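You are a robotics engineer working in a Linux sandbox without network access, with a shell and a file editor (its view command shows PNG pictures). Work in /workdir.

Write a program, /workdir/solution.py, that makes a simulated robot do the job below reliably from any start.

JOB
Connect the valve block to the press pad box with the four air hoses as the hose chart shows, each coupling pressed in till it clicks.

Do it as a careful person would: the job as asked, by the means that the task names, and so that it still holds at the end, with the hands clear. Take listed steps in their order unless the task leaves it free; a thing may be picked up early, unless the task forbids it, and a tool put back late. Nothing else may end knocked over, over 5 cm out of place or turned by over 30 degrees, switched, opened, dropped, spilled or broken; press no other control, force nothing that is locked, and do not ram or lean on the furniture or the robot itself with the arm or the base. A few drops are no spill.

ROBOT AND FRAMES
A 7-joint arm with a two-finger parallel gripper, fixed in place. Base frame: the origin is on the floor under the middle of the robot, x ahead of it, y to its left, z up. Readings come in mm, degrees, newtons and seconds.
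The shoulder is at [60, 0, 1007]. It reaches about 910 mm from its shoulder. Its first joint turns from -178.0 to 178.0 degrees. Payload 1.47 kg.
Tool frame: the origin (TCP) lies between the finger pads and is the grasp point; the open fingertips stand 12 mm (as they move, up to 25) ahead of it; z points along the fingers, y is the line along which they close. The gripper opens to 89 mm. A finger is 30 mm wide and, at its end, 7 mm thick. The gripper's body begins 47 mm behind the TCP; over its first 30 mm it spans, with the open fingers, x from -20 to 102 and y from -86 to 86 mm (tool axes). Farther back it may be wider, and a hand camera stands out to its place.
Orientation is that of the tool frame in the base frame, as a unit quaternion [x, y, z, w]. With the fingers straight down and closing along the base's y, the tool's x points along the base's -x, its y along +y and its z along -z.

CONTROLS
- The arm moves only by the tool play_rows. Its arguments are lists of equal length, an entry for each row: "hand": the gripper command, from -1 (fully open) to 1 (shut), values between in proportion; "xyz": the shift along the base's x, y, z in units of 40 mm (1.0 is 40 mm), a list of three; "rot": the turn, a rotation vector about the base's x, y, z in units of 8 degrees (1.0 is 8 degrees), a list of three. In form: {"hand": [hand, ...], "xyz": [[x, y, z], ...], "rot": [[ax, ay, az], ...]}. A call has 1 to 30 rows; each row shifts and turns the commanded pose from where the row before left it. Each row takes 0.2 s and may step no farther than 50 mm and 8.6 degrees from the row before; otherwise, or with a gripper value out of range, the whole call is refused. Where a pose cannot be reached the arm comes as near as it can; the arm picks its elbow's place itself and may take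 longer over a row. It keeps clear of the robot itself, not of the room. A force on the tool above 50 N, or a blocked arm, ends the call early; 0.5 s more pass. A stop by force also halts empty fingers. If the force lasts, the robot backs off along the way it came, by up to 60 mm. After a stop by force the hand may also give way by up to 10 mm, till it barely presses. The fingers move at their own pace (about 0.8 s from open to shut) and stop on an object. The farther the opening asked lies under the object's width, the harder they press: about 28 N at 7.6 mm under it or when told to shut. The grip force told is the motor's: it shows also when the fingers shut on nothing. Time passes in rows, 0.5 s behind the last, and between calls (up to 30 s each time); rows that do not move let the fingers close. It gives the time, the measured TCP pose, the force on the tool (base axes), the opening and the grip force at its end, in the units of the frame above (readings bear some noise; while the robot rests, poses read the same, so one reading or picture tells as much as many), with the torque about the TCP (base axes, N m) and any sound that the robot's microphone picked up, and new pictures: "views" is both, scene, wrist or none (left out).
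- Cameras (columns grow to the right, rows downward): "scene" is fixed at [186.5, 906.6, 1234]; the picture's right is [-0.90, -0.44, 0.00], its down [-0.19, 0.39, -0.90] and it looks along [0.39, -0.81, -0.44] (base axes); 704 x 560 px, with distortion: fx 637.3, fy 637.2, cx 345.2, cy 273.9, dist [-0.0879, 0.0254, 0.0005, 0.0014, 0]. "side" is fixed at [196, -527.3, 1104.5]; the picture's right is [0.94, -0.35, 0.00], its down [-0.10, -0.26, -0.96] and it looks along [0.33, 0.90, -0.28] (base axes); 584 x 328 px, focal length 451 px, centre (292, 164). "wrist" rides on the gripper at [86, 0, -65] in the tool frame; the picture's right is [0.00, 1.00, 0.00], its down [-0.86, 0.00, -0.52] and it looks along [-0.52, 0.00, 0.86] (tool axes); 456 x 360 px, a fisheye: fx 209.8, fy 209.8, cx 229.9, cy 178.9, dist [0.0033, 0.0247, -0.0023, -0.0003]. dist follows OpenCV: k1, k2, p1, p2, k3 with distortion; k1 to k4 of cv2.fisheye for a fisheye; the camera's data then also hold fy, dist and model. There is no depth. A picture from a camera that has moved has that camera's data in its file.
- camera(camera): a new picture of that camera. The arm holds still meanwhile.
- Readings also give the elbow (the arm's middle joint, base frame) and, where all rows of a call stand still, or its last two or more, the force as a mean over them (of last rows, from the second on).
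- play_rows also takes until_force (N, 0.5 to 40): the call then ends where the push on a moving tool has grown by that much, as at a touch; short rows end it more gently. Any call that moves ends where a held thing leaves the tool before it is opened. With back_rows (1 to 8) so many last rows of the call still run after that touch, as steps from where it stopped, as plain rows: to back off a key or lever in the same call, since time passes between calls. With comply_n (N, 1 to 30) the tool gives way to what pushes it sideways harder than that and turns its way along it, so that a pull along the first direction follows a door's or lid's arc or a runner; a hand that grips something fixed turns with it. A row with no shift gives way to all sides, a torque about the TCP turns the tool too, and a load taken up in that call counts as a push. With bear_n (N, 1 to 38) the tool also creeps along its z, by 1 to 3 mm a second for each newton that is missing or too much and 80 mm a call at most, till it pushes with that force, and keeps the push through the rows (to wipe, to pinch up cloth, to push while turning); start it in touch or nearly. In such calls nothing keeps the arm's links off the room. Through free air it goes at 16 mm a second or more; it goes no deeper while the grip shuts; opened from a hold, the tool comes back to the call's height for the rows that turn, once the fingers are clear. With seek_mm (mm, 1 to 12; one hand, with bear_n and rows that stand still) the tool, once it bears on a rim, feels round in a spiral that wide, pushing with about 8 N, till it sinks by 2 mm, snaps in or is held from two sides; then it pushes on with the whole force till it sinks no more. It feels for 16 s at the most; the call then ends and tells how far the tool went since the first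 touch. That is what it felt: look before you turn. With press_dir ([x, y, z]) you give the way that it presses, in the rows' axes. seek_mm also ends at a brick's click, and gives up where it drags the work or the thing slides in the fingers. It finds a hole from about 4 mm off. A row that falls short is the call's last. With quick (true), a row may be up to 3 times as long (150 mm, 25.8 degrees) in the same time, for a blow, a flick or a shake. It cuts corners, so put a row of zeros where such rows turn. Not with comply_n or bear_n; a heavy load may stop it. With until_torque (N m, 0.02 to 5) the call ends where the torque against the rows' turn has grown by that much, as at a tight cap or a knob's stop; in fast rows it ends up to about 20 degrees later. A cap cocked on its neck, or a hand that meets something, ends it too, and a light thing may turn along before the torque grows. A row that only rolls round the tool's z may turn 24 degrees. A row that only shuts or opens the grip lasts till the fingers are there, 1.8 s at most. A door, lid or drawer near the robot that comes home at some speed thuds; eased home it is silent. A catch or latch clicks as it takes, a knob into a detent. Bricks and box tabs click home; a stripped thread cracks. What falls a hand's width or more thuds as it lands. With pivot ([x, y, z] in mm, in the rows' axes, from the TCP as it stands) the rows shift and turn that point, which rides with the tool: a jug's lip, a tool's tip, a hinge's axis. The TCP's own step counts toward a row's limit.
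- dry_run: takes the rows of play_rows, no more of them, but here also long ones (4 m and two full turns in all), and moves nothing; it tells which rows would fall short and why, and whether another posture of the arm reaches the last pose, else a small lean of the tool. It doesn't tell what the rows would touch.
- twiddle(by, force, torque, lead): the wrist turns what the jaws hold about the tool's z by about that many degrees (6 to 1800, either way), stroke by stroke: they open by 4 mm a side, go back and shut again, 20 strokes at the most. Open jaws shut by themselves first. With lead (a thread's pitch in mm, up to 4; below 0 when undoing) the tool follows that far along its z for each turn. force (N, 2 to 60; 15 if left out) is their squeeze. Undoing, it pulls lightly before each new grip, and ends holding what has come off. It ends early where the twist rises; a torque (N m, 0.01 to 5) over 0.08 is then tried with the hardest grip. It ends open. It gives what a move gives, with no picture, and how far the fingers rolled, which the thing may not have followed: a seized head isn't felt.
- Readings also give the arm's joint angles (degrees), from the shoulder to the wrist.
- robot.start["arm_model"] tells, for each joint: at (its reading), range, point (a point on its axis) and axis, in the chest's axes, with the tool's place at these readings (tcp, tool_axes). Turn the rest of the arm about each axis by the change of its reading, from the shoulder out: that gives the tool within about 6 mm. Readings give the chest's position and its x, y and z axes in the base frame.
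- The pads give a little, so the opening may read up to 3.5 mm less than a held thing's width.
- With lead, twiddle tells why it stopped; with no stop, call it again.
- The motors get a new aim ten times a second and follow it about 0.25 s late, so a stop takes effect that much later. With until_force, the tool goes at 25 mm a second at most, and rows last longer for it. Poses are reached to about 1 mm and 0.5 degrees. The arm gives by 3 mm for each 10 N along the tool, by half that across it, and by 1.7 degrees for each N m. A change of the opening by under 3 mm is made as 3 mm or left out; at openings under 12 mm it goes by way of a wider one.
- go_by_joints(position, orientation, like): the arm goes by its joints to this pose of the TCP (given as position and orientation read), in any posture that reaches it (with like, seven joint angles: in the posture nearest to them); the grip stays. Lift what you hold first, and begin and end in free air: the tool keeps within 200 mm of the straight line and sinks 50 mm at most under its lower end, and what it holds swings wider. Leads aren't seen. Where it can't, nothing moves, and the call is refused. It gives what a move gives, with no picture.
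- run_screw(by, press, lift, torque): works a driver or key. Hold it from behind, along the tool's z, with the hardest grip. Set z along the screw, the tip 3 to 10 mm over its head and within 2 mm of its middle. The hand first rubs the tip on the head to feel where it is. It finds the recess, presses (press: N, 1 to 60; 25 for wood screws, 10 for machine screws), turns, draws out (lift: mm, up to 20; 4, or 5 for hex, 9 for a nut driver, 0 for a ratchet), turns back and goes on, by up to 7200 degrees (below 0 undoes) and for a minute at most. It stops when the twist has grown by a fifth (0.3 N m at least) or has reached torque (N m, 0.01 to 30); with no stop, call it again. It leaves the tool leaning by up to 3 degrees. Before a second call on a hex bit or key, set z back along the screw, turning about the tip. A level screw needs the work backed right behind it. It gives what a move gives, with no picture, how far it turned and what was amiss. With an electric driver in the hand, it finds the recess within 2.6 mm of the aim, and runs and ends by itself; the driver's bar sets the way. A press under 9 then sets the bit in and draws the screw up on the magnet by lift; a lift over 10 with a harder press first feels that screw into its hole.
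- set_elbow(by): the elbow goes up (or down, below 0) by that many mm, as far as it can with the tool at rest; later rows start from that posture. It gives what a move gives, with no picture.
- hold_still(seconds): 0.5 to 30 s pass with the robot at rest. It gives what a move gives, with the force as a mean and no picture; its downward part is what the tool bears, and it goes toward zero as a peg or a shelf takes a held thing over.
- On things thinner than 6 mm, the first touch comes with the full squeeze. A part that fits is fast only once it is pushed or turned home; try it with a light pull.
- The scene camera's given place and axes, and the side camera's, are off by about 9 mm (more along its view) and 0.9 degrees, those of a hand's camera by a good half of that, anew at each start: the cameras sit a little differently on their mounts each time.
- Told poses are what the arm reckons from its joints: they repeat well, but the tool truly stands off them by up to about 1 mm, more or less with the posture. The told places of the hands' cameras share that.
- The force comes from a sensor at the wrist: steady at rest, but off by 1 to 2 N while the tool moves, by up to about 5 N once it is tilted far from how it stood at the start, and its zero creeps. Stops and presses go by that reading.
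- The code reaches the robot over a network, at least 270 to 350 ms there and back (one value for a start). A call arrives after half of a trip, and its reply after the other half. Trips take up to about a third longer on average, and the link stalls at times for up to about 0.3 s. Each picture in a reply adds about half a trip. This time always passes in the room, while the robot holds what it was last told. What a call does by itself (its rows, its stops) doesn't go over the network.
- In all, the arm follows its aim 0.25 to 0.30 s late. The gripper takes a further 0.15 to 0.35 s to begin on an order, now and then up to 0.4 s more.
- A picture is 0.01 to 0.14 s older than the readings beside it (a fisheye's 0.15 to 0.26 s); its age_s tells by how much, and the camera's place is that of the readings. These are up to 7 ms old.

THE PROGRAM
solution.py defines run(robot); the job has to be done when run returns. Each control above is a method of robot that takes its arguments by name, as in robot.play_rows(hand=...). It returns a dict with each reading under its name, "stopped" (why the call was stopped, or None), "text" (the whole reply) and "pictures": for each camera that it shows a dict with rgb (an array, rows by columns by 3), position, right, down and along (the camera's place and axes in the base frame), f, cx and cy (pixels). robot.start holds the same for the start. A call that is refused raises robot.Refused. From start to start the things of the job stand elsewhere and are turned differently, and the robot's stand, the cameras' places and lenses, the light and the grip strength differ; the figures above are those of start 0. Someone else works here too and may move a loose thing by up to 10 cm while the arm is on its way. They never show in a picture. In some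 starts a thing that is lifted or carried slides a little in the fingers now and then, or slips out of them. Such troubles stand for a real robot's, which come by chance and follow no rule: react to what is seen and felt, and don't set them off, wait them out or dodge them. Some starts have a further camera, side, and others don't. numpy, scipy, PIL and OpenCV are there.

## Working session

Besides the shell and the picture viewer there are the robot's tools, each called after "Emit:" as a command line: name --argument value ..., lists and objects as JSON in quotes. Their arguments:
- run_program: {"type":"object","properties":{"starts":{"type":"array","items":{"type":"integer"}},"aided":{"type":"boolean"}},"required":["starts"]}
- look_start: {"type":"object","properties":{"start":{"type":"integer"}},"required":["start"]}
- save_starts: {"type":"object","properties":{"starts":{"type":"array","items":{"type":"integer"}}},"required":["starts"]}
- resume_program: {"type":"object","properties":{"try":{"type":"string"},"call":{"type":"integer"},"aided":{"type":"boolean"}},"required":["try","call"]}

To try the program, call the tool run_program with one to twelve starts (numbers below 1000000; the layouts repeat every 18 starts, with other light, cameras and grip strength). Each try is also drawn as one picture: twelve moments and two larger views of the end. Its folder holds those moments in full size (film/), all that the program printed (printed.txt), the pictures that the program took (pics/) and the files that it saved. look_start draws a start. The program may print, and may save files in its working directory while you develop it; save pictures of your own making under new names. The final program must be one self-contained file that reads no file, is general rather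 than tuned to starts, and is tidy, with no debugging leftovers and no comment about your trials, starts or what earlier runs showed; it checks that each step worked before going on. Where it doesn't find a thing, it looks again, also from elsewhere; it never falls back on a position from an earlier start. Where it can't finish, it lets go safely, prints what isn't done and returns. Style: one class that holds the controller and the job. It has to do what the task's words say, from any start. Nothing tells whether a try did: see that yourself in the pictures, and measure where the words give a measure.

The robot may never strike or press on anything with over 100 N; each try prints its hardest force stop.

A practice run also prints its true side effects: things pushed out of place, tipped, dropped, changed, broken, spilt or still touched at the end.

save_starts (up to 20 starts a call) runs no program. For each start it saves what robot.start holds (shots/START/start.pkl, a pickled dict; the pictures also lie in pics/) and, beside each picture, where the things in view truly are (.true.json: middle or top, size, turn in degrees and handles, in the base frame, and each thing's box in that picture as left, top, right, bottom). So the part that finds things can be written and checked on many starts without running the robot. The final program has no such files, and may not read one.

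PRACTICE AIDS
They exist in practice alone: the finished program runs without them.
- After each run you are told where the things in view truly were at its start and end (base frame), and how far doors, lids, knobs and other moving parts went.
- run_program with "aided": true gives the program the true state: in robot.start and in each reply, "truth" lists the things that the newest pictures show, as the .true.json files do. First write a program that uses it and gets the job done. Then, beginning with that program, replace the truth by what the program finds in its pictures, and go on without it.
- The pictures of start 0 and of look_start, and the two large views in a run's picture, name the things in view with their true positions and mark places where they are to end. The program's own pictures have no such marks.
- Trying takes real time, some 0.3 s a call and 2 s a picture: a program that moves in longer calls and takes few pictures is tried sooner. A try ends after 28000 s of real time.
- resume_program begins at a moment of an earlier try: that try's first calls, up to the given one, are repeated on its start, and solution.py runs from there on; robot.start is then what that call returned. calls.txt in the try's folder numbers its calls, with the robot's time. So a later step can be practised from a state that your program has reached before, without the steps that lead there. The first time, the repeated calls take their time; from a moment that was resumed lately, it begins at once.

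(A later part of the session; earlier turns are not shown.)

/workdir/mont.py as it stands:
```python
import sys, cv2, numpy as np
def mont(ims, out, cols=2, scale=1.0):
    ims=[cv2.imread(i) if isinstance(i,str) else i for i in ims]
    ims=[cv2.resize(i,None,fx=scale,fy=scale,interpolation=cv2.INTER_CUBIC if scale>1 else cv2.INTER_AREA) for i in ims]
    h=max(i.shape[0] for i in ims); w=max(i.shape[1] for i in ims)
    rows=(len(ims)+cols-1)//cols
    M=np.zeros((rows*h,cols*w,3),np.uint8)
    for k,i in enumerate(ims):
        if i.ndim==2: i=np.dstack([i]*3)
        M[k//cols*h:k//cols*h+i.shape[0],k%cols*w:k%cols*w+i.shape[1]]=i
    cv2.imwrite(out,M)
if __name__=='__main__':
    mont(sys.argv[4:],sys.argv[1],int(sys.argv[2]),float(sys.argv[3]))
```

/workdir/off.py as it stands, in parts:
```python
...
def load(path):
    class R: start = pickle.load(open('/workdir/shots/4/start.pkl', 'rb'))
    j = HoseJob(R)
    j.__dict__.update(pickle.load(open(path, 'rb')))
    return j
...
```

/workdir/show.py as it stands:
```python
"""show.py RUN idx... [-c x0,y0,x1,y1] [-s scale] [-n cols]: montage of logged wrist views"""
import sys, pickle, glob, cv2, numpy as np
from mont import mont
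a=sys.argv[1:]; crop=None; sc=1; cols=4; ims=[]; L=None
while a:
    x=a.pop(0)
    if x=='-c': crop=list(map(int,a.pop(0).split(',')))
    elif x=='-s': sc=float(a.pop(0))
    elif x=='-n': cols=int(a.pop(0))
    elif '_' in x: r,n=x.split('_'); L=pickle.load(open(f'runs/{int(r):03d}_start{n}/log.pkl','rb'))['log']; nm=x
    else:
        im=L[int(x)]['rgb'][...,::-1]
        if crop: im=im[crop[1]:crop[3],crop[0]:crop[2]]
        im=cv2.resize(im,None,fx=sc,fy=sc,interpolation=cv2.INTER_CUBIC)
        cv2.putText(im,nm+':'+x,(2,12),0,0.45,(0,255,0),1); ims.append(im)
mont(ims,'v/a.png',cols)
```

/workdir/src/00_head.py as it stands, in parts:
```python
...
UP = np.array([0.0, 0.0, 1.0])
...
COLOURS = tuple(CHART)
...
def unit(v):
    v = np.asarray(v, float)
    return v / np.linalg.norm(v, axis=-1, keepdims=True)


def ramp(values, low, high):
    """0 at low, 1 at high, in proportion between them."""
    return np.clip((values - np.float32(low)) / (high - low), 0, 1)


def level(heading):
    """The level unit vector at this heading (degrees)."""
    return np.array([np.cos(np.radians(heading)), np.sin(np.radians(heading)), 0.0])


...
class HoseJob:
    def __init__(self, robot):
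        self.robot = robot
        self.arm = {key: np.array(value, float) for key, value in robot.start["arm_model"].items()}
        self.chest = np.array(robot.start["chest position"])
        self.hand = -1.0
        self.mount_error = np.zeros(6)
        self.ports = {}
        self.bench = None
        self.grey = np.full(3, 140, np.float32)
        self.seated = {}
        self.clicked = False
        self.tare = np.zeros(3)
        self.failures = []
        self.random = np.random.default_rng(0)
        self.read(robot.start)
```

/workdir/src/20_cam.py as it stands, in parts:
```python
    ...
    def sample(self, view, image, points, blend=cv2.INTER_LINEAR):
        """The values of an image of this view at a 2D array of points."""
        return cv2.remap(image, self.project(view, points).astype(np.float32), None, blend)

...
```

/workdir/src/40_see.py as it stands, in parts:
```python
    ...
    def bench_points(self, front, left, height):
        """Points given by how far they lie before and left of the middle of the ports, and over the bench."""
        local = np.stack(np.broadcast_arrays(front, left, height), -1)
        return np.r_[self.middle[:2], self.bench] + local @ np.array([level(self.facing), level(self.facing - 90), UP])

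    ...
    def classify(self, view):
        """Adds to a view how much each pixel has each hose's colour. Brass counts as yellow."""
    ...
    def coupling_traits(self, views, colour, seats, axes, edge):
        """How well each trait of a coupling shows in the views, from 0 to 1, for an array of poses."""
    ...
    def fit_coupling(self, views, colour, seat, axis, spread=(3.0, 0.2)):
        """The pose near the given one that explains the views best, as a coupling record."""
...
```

View /workdir/v/a.png

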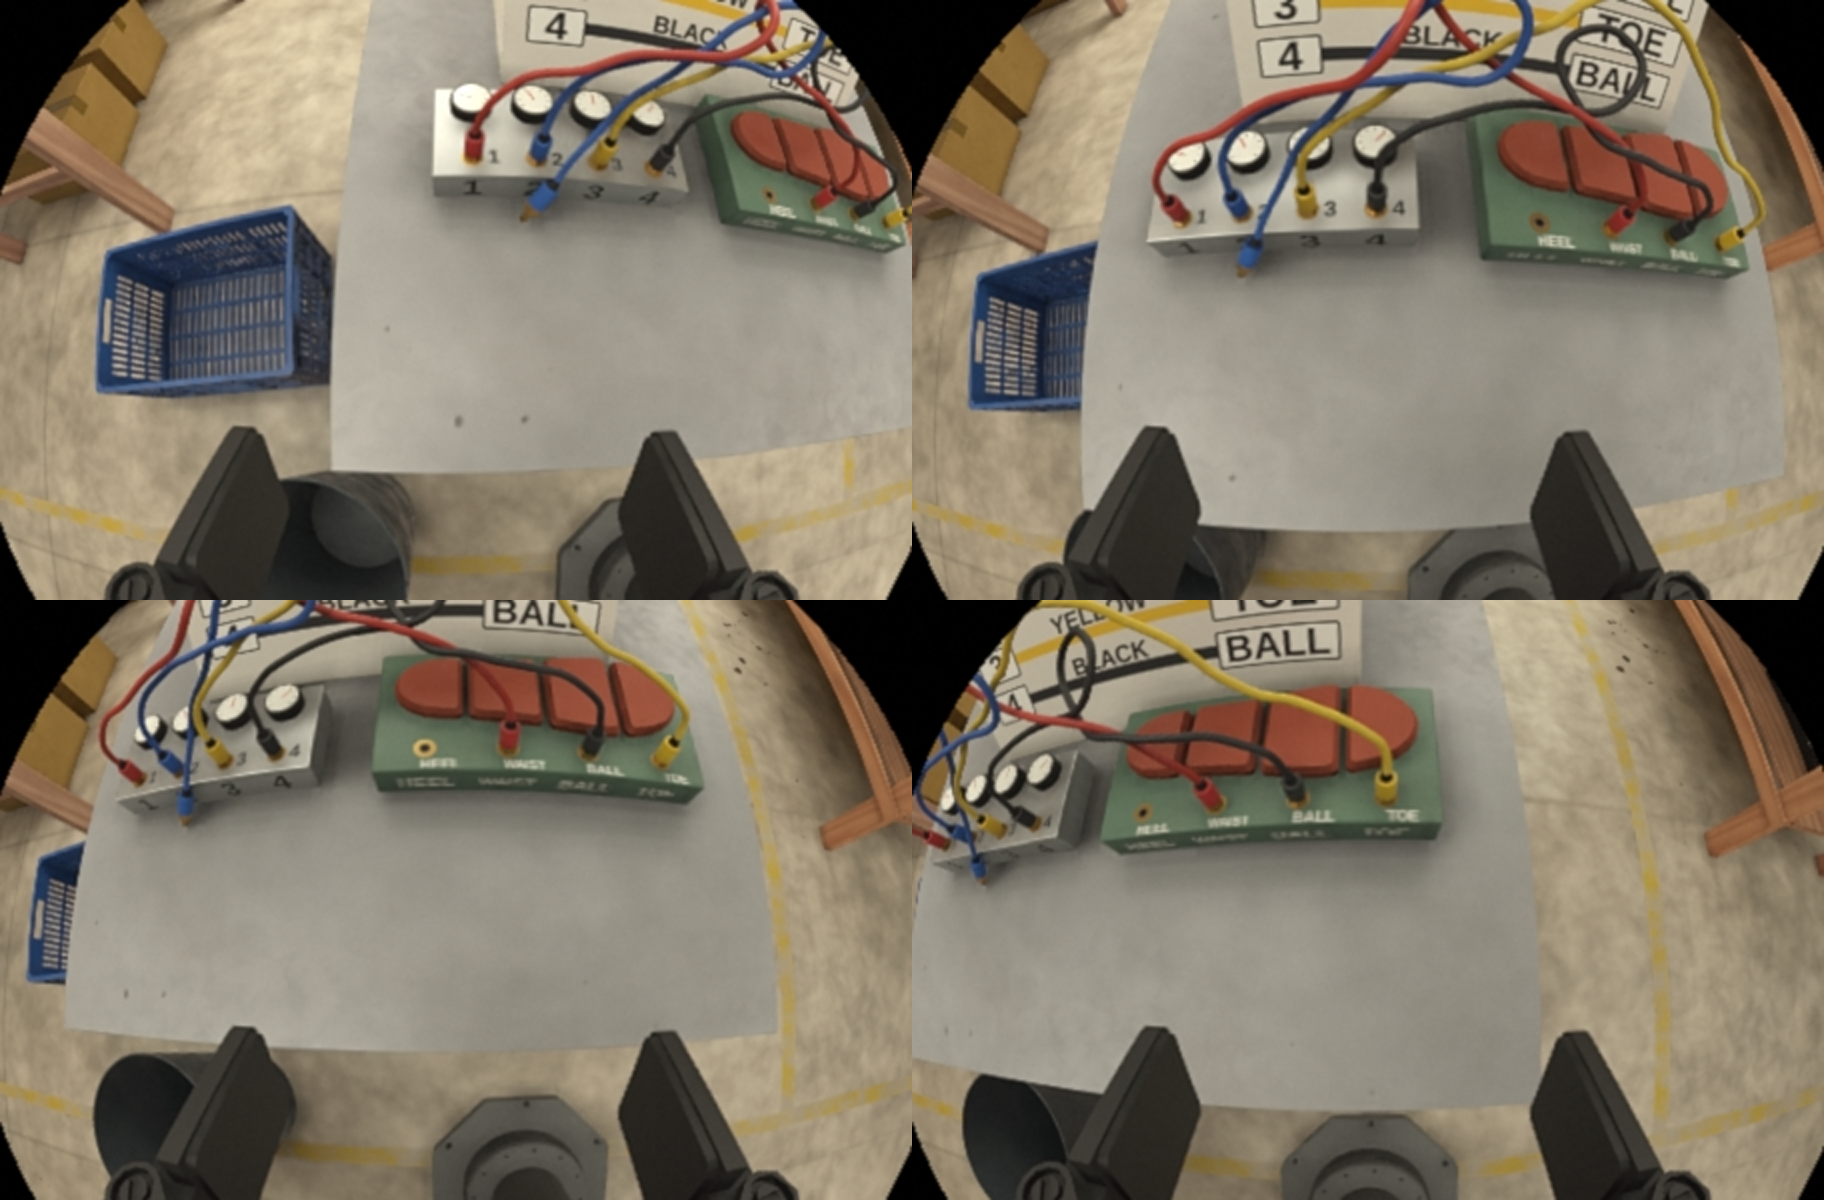

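```bash
cd /workdir && ls data && cat t5.py | head -20 && cat > t12.py <<'E'
from off import *
def covers(j, views):
    grid = j.bench_points(*np.mgrid[20:320:1.5, -540:540:1.5], 9)
    total = np.zeros((4, 4)); dbg=[]
    for view in views:
        steep = unit(view["position"] - grid)[..., 2]
        shown = j.sample(view, view["classes"][..., :4] * view["slender"] * view["open"][..., None], grid)
        shown = cv2.GaussianBlur(shown, (0, 0), 0.8) * (steep > 0.6)[..., None].astype(np.float32)
        bridged = np.zeros_like(shown)
        for heading in range(0, 180, 8):
            def shifted(image, by):
                return cv2.warpAffine(image, np.c_[np.eye(2), by * level(heading)[:2]], image.shape[1::-1])
            run = np.min([shifted(shown, by) for by in (-6, -3, 0, 3, 6)], 0)
            bridged = np.maximum(bridged, np.minimum(*[np.max([shifted(run, side * by) for by in range(9, 24, 3)], 0) for side in (-1, 1)]))
        a = ramp(bridged - shown, 0.25, 0.5); b = ramp(shown, 0.45, 0.7)
        total += np.einsum('ija,ijb->ab', a, b)
        im = j.sample(view, view['rgb'], grid)[..., ::-1].copy()
        m = np.einsum('ija,ijb,ab->ij', a, b, 1-np.eye(4)); im[m>.3]=(0,255,0); dbg.append(im)
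    return total*(1-np.eye(4)), dbg
ims=[]
for f in sorted(glob.glob('data/a*.pkl'))+sorted(glob.glob('runs/013*/log.pkl')):
    j=load(f)
    if 'runs' in f:
        V=[v for v in j.log if v['tag']=='scan'][:4]; j.ports=V[0]['ports']; j.seated={}
    else: V=j.log[j.n0:j.n0+4] if hasattr(j,'n0') else None
    if V is None: print([k for k in j.__dict__]); break
    V=[j.classify(v) for v in V]; t=time.time()
    T,d=covers(j,V)
    print(f, ' '.join(f'{COLOURS[b]}/{COLOURS[a]}={T[a,b]:.0f}' for a in range(4) for b in range(4) if T[a,b]>.5), round(time.time()-t,1))
    o=np.argsort([(v['place']-j.middle)@level(j.facing-90) for v in V])
    im=np.hstack([d[o[0]][:,:360],d[o[-1]][:,360:]])[:,::-1].copy(); cv2.putText(im,f,(2,12),0,.45,(0,255,0)); ims.append(im)
mont(ims,'v/a.png',2,1.3)
E
python t12.py
```

```text
a0.pkl
a10.pkl
a12.pkl
a14.pkl
a3.pkl
a6.pkl
a8.pkl
a9.pkl
from off import *
ims=[]
for n in (0,3,6,8,9,10,12,14):
    j=load(f'data/a{n}.pkl')
    V=[v for v in j.log if v['gap']>80][-4:]
    t=time.time()
    V=[j.classify(v) for v in V]
    cl=j.hose_cloud(V,j.bench_points(*np.mgrid[-125:330:4,-480:480:4,3:200:4]))
    t1=time.time()
    T={}
    for v in V:
        for x in v['truth']:
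            if 'coupling' in x['name']: T[tuple(x['centre'])]=x
    for c in COLOURS:
        F=j.find_couplings(V,cl,c)
        tc=np.array([k for k,x in T.items() if x['name'].startswith(c)])
        print(n,c,' | '.join('%.2f e%.1f t%.0f'%(f['mark'],np.linalg.norm(tc-(f['seat']-12.5*f['axis']),axis=1).min(),np.degrees(np.arccos(-f['axis'][2]))) for f in F[:4]))
    print('   time',round(t1-t,1),round(time.time()-t1,1),len(cl[0]))
    im=np.full((330,480,3),200,np.uint8)
    loc=(cl[0]-j.bench_points(0,0,0))@np.array([level(j.facing),level(j.facing-90),UP]).T
['robot', 'arm', 'chest', 'hand', 'mount_error', 'ports', 'bench', 'grey', 'seated', 'clicked', 'tare', 'failures', 'random', 'reply', 'place', 'axes', 'joints', 'force', 'gap', 'log', 'verbose', 'truth', 'scale', 'middle', 'facing']Traceback (most recent call last):
  File "/workdir/t12.py", line 32, in <module>
    mont(ims,'v/a.png',2,1.3)
    ~~~~^^^^^^^^^^^^^^^^^^^^^
  File "/workdir/mont.py", line 5, in mont
    h=max(i.shape[0] for i in ims); w=max(i.shape[1] for i in ims)
ValueError: max() iterable argument is empty
```

```bash
cd /workdir && sed -i "s/else: V=j.log\[j.n0.*/else: V=[v for v in j.log if v['gap']>80][-4:]/" t12.py && python t12.py
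```

```text
data/a0.pkl yellow/red=70 black/red=37 black/blue=47 red/yellow=128 black/yellow=11 blue/black=118 yellow/black=1 1.8
data/a10.pkl black/red=175 black/blue=62 black/yellow=13 red/black=597 blue/black=2 yellow/black=277 2.0
data/a12.pkl yellow/red=22 black/red=17 black/blue=16 red/yellow=8 black/yellow=2 blue/black=12 1.8
data/a14.pkl yellow/red=157 black/red=15 black/blue=8 red/yellow=164 black/yellow=14 yellow/black=78 1.9
data/a3.pkl yellow/red=62 black/red=46 black/blue=55 red/yellow=72 black/yellow=15 blue/black=4 1.9
data/a6.pkl yellow/red=100 black/red=31 black/blue=28 red/yellow=266 black/yellow=258 blue/black=143 yellow/black=613 1.7
data/a8.pkl black/red=36 black/blue=16 red/yellow=82 black/yellow=6 blue/black=38 yellow/black=45 1.7
data/a9.pkl black/red=151 black/blue=21 black/yellow=1 red/black=598 1.7
runs/013_start0/log.pkl yellow/red=62 black/red=22 black/blue=36 red/yellow=144 black/yellow=13 blue/black=79 1.7
runs/013_start12/log.pkl yellow/red=23 black/red=8 black/blue=24 red/yellow=9 blue/black=1 1.6
runs/013_start4/log.pkl yellow/red=5 black/red=18 black/blue=36 red/yellow=24 black/yellow=99 red/black=147 blue/black=105 yellow/black=640 1.6
runs/013_start8/log.pkl black/red=18 black/blue=29 red/yellow=73 blue/yellow=1 black/yellow=6 yellow/black=25 1.6
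```

View /workdir/v/a.png

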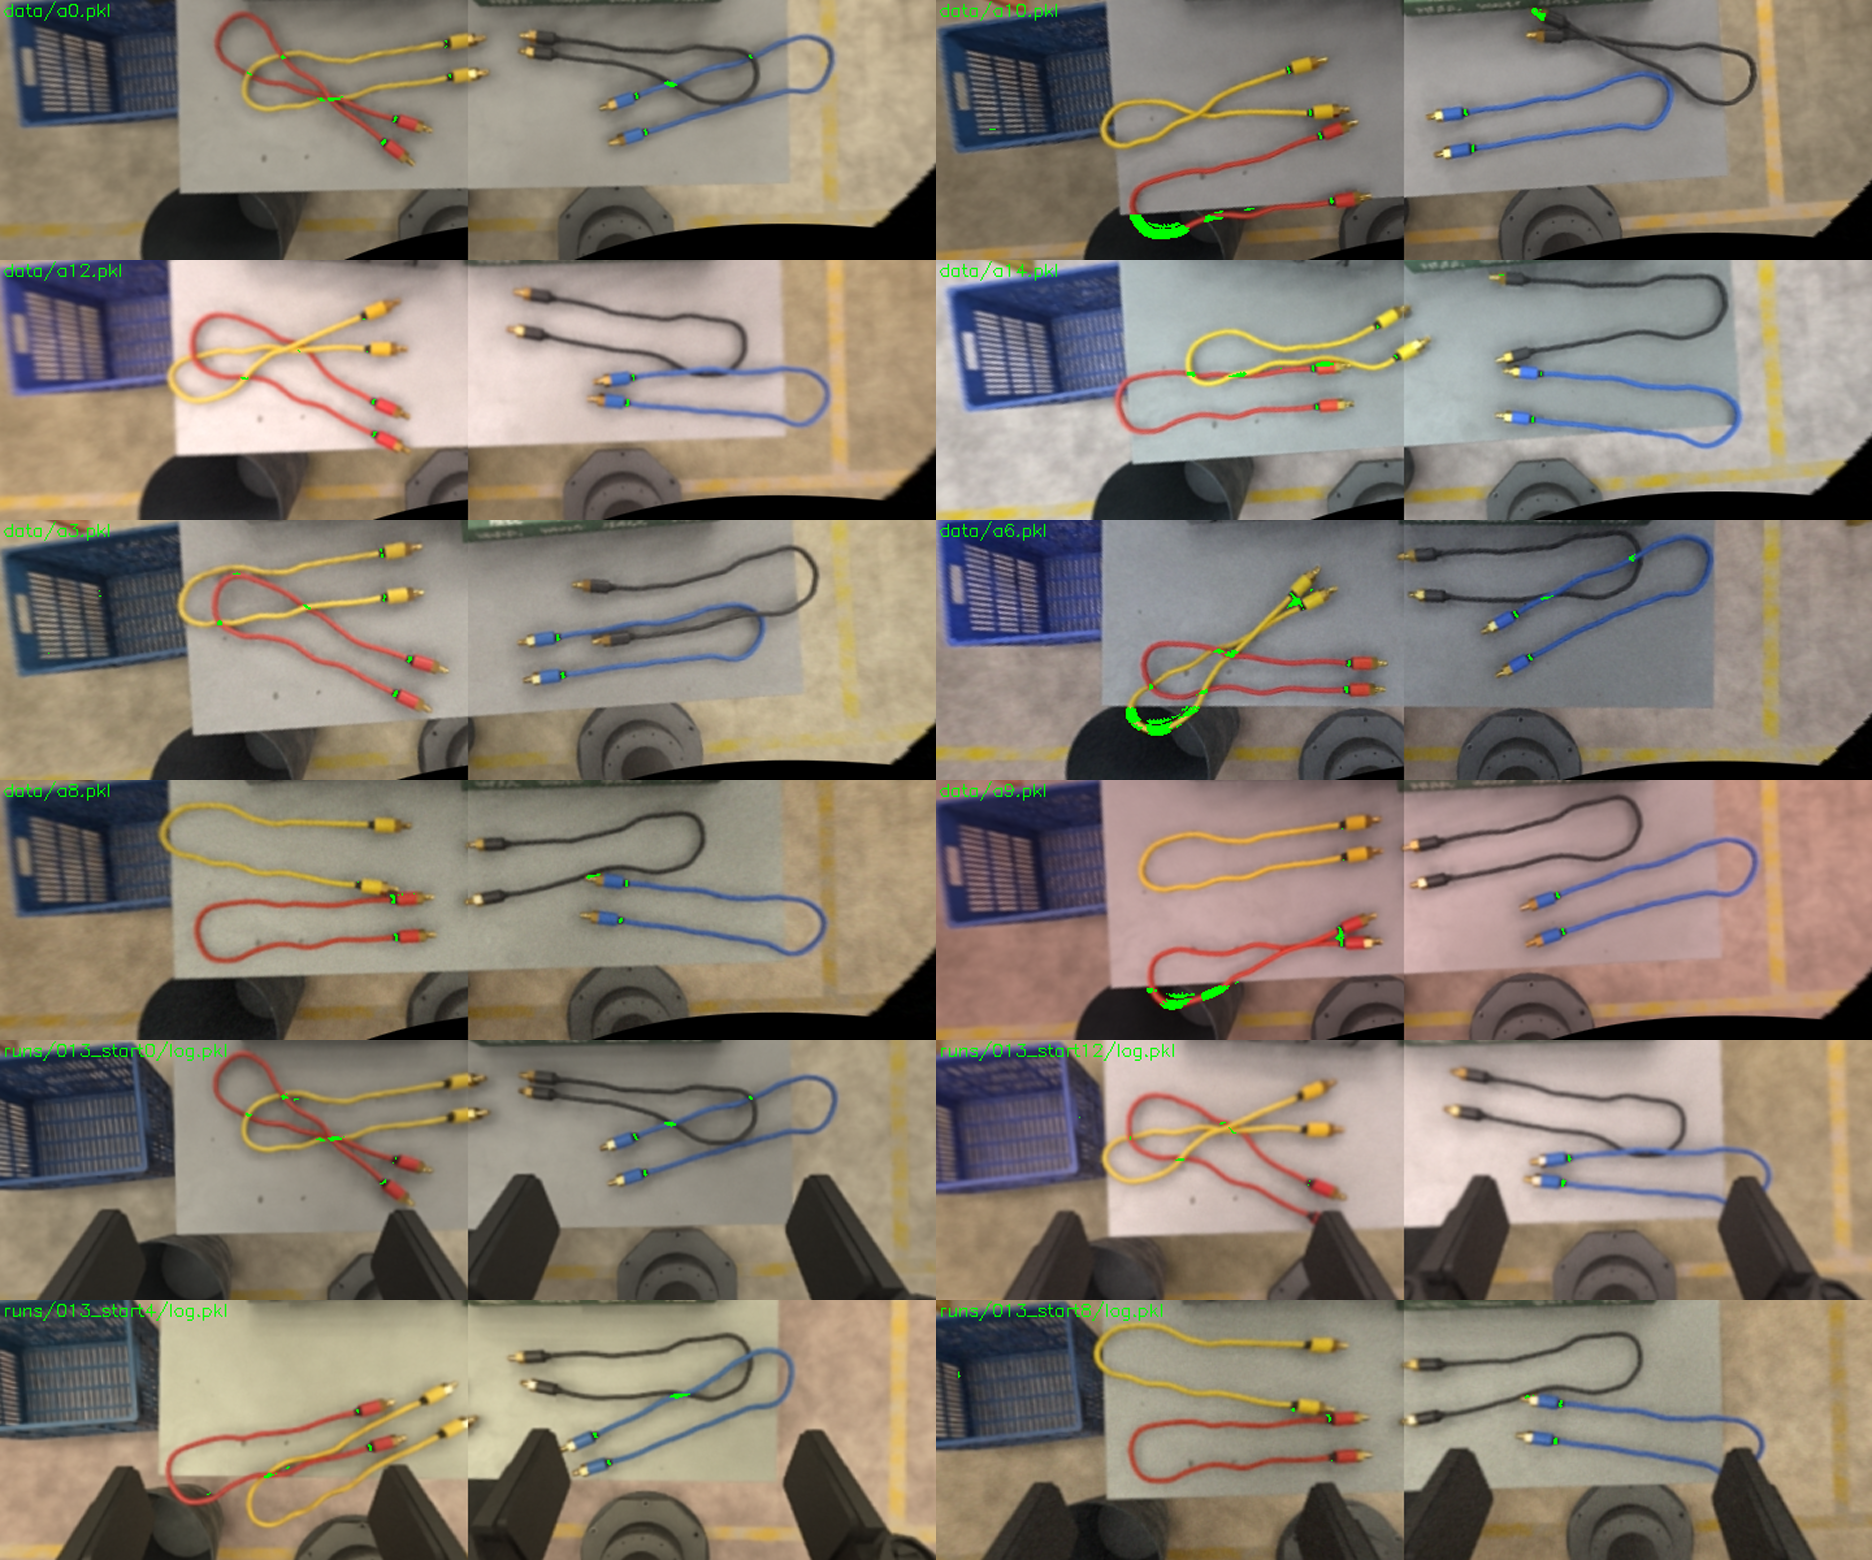

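```bash
cd /workdir && python show.py -c 130,120,330,320 -s 2.3 -n 4 13_4 44 45 54 55 76 77 24 25 && grep -rh "changed by\|fell short\|falls short" runs/00*/printed.txt runs/01*/printed.txt runs/013*/notes.txt | cut -c1-260 | sort | uniq | head -5; grep -h "STOPPED\|HEARD" runs/013*/notes.txt | cut -c1-200 | head -20; head -5 runs/013_start4/calls.txt
```

```text
 t 13.8 p [584.0, 71.4, 753.4] F [-0.1, -0.7, 1.6] T [-0.04, 0.0, -0.01] gap 35.4 0.0 q [-14, 37, 8, 110, 54, 53, -136] stopped in row 7: the force on the tool changed by as much as was asked; the commanded pose now lies on the row's line, as far along as the 
 t 43.5 p [643.7, 230.9, 804.7] F [0.0, 0.5, 1.3] T [-0.05, 0.2, -0.06] gap 15.6 28.5 q [72, 58, -67, 115, -60, -30, -75] stopped in row 7: the force on the tool changed by as much as was aske 
[113|16] touch [-4.86  0.35 15.52] [3.4 0.3 2.8] [-0.16, 0.53, -0.09] 15.3 None stopped in row 3: the force on the tool changed by
[117|16] touch [ 0.11 -0.08  8.36] [0.2 0.4 0.7] [0.0, 0.03, -0.02] 15.7 None stopped in row 9: the force on the tool changed by
[117|17] touch [0.13 0.34 7.53] [ 0.  -0.1 -0.2] [-0.01, 0.05, -0.01] 15.6 None stopped in row 8: the force on the tool changed by
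[577|55] STOPPED stopped in row 8: it sank and bears again, or is held from two sides; the commanded pose is now the measured one
[596|59] STOPPED stopped in row 8: it sank and bears again, or is held from two sides; the commanded pose is now the measured one
[818|79] STOPPED stopped in row 8: it sank and bears again, or is held from two sides; the commanded pose is now the measured one
1 3.1 s go_by_joints
2 4.4 s hold_still
3 4.7 s camera
4 7.4 s go_by_joints
5 8.7 s hold_still
```

View /workdir/v/a.png

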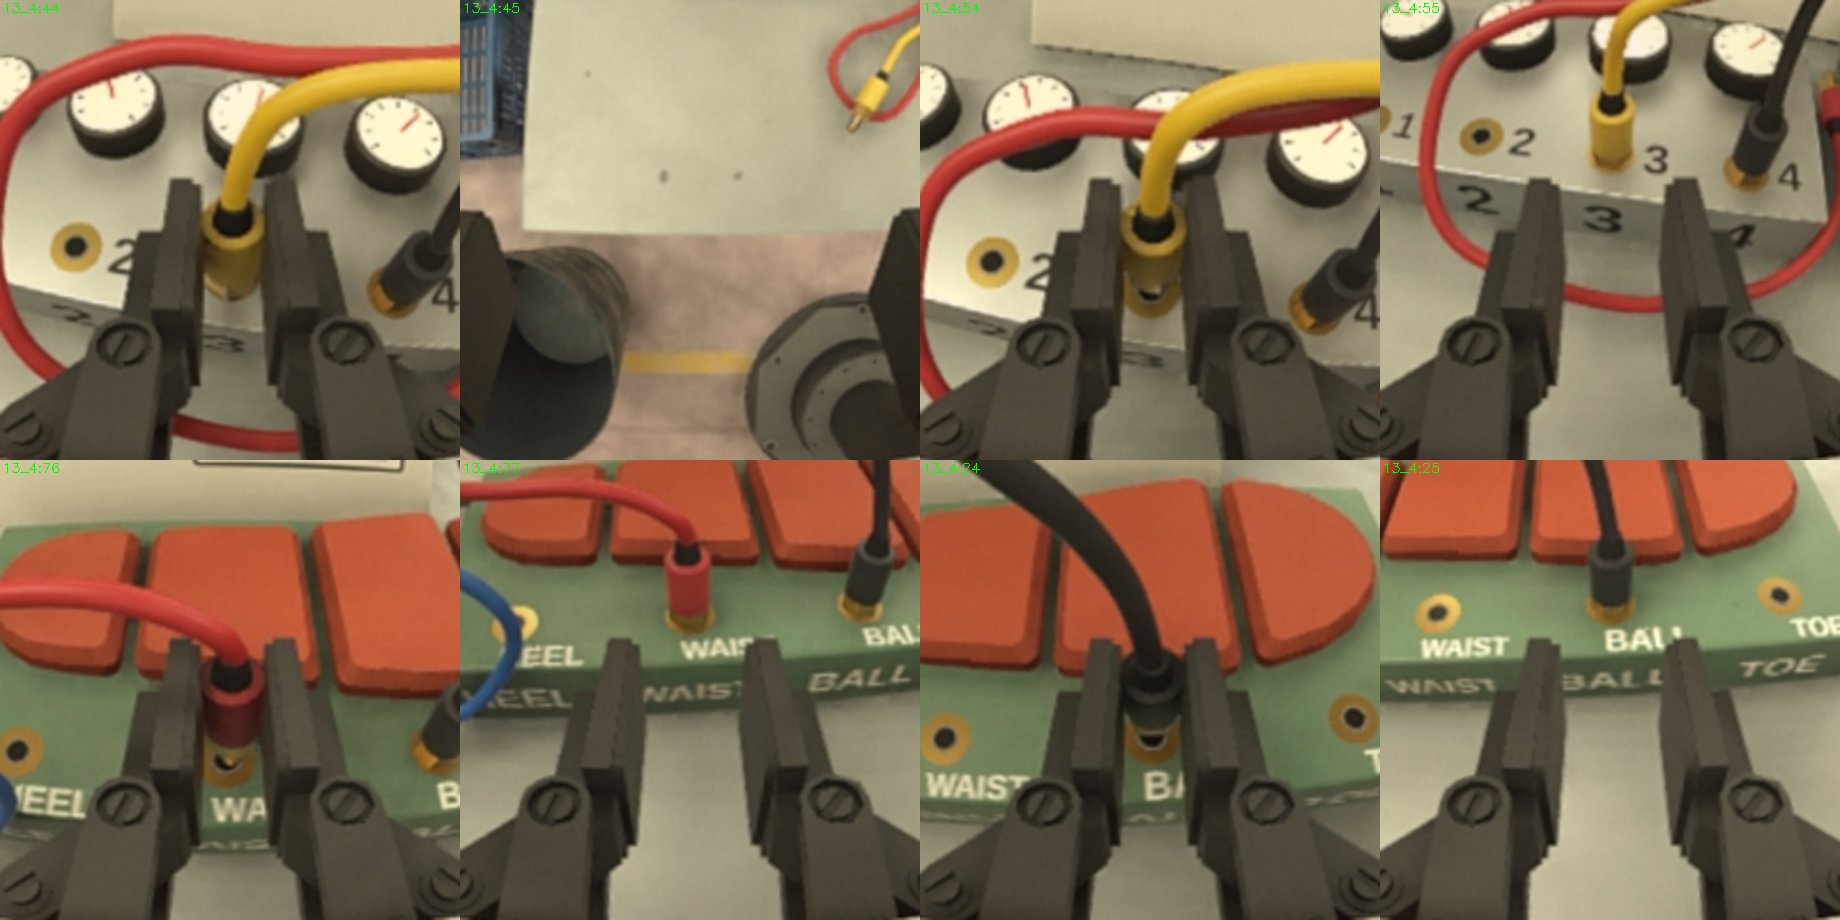

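```bash
cd /workdir && mkdir -p old && cp -r src old/src13 && cat > t13.py <<'E'
from off import *
for f in sorted(glob.glob('runs/013*/log.pkl')):
    j=load(f); S=[i for i,v in enumerate(j.log) if v['tag']=='scan'][::4]
    for k in S[-3:]:
        V=[j.classify(v) for v in j.log[k:k+4]]; j.ports=V[0]['ports']; j.seated=V[0]['seated']; out=[]
        for l,c in j.seated.items():
            G=np.mgrid[-1:1.1:1,-1:1.1:1,-6:10:.5].reshape(3,-1).T
            m=j.coupling_traits(V,c,j.ports[l]+G,np.tile(-UP,(len(G),1)),1.3).mean(1)
            F=j.fit_coupling(V,c,j.ports[l],-UP,(2.0,0.03))
            out.append(f"{c[:3]} {G[m.argmax(),2]:.1f}/{m.max():.2f}/{F['seat'][2]-j.ports[l][2]:.1f}")
        print(f[9:16],k,*out)
E
python t13.py
```

```text
start0/ 56 yel -0.5/0.74/-0.6 red -0.5/0.68/-1.0 red 0.5/0.62/-1.4 yel -1.0/0.77/-0.7 bla -1.0/0.71/-0.9
start0/ 66 yel -1.5/0.73/-1.2 red -1.5/0.69/-1.1 red -0.5/0.62/-0.5 yel -0.5/0.77/-0.4 bla -1.0/0.71/-1.3 bla -1.5/0.60/-0.4
start0/ 76 yel -1.0/0.73/-0.8 red -1.0/0.69/-1.4 red 0.5/0.58/-1.5 yel 0.0/0.76/-1.0 bla -1.0/0.71/-0.8 bla -0.5/0.60/-0.1 blu -3.5/0.51/-2.6
start12 70 bla -1.0/0.68/-0.1 bla -2.0/0.56/-1.1 yel -1.0/0.73/-0.1 yel 0.0/0.76/-0.5 red -1.5/0.67/-2.2
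start12 80 bla -3.0/0.66/-1.4 bla -2.5/0.54/-1.0 yel -0.5/0.74/0.1 yel -2.0/0.75/-1.8 red -2.5/0.67/-1.9 red -1.5/0.59/-3.3
start12 90 bla -3.5/0.56/-0.8 bla -1.5/0.56/-1.5 yel -1.0/0.73/0.3 yel -1.0/0.72/-1.6 red -2.5/0.67/-2.6 red -2.0/0.55/-3.3 blu -4.0/0.43/-3.3
start4/ 78 bla 9.5/0.07/6.0 bla -1.0/0.60/-2.1 yel -1.0/0.73/-0.9 yel -3.0/0.12/6.1 blu 0.5/0.09/6.2 red -2.0/0.67/-2.4
start4/ 88 bla -1.5/0.15/-0.5 bla -1.0/0.59/-1.0 yel -0.5/0.73/-0.6 yel -6.0/0.23/-0.4 blu -6.0/0.20/-2.3 red -2.0/0.67/-1.8 blu -2.5/0.53/-2.0
start4/ 95 bla 8.0/0.19/-1.6 bla -1.5/0.59/-1.8 yel -1.5/0.73/-0.9 blu -6.0/0.26/-2.9 red -2.0/0.67/-2.1 blu -2.0/0.54/-2.1
start8/ 73 bla 0.0/0.70/0.4 bla -0.5/0.60/-1.0 yel 0.5/0.74/-0.5 yel 0.5/0.79/0.3 blu -1.5/0.57/-0.9 blu -1.5/0.58/-0.4
start8/ 83 bla 0.5/0.58/0.8 bla -1.0/0.59/-2.5 yel 0.5/0.74/-0.4 yel 0.0/0.79/0.3 blu -1.0/0.56/-0.7 blu 0.0/0.56/-1.1 red -1.0/0.70/-1.1
start8/ 93 bla 0.0/0.67/-0.6 bla -1.0/0.59/-1.6 yel 1.0/0.73/-0.2 yel -0.5/0.79/-0.7 blu -2.0/0.55/-2.5 blu -0.5/0.56/-2.0 red -1.5/0.70/-1.7 red -2.5/0.67/-2.4
```

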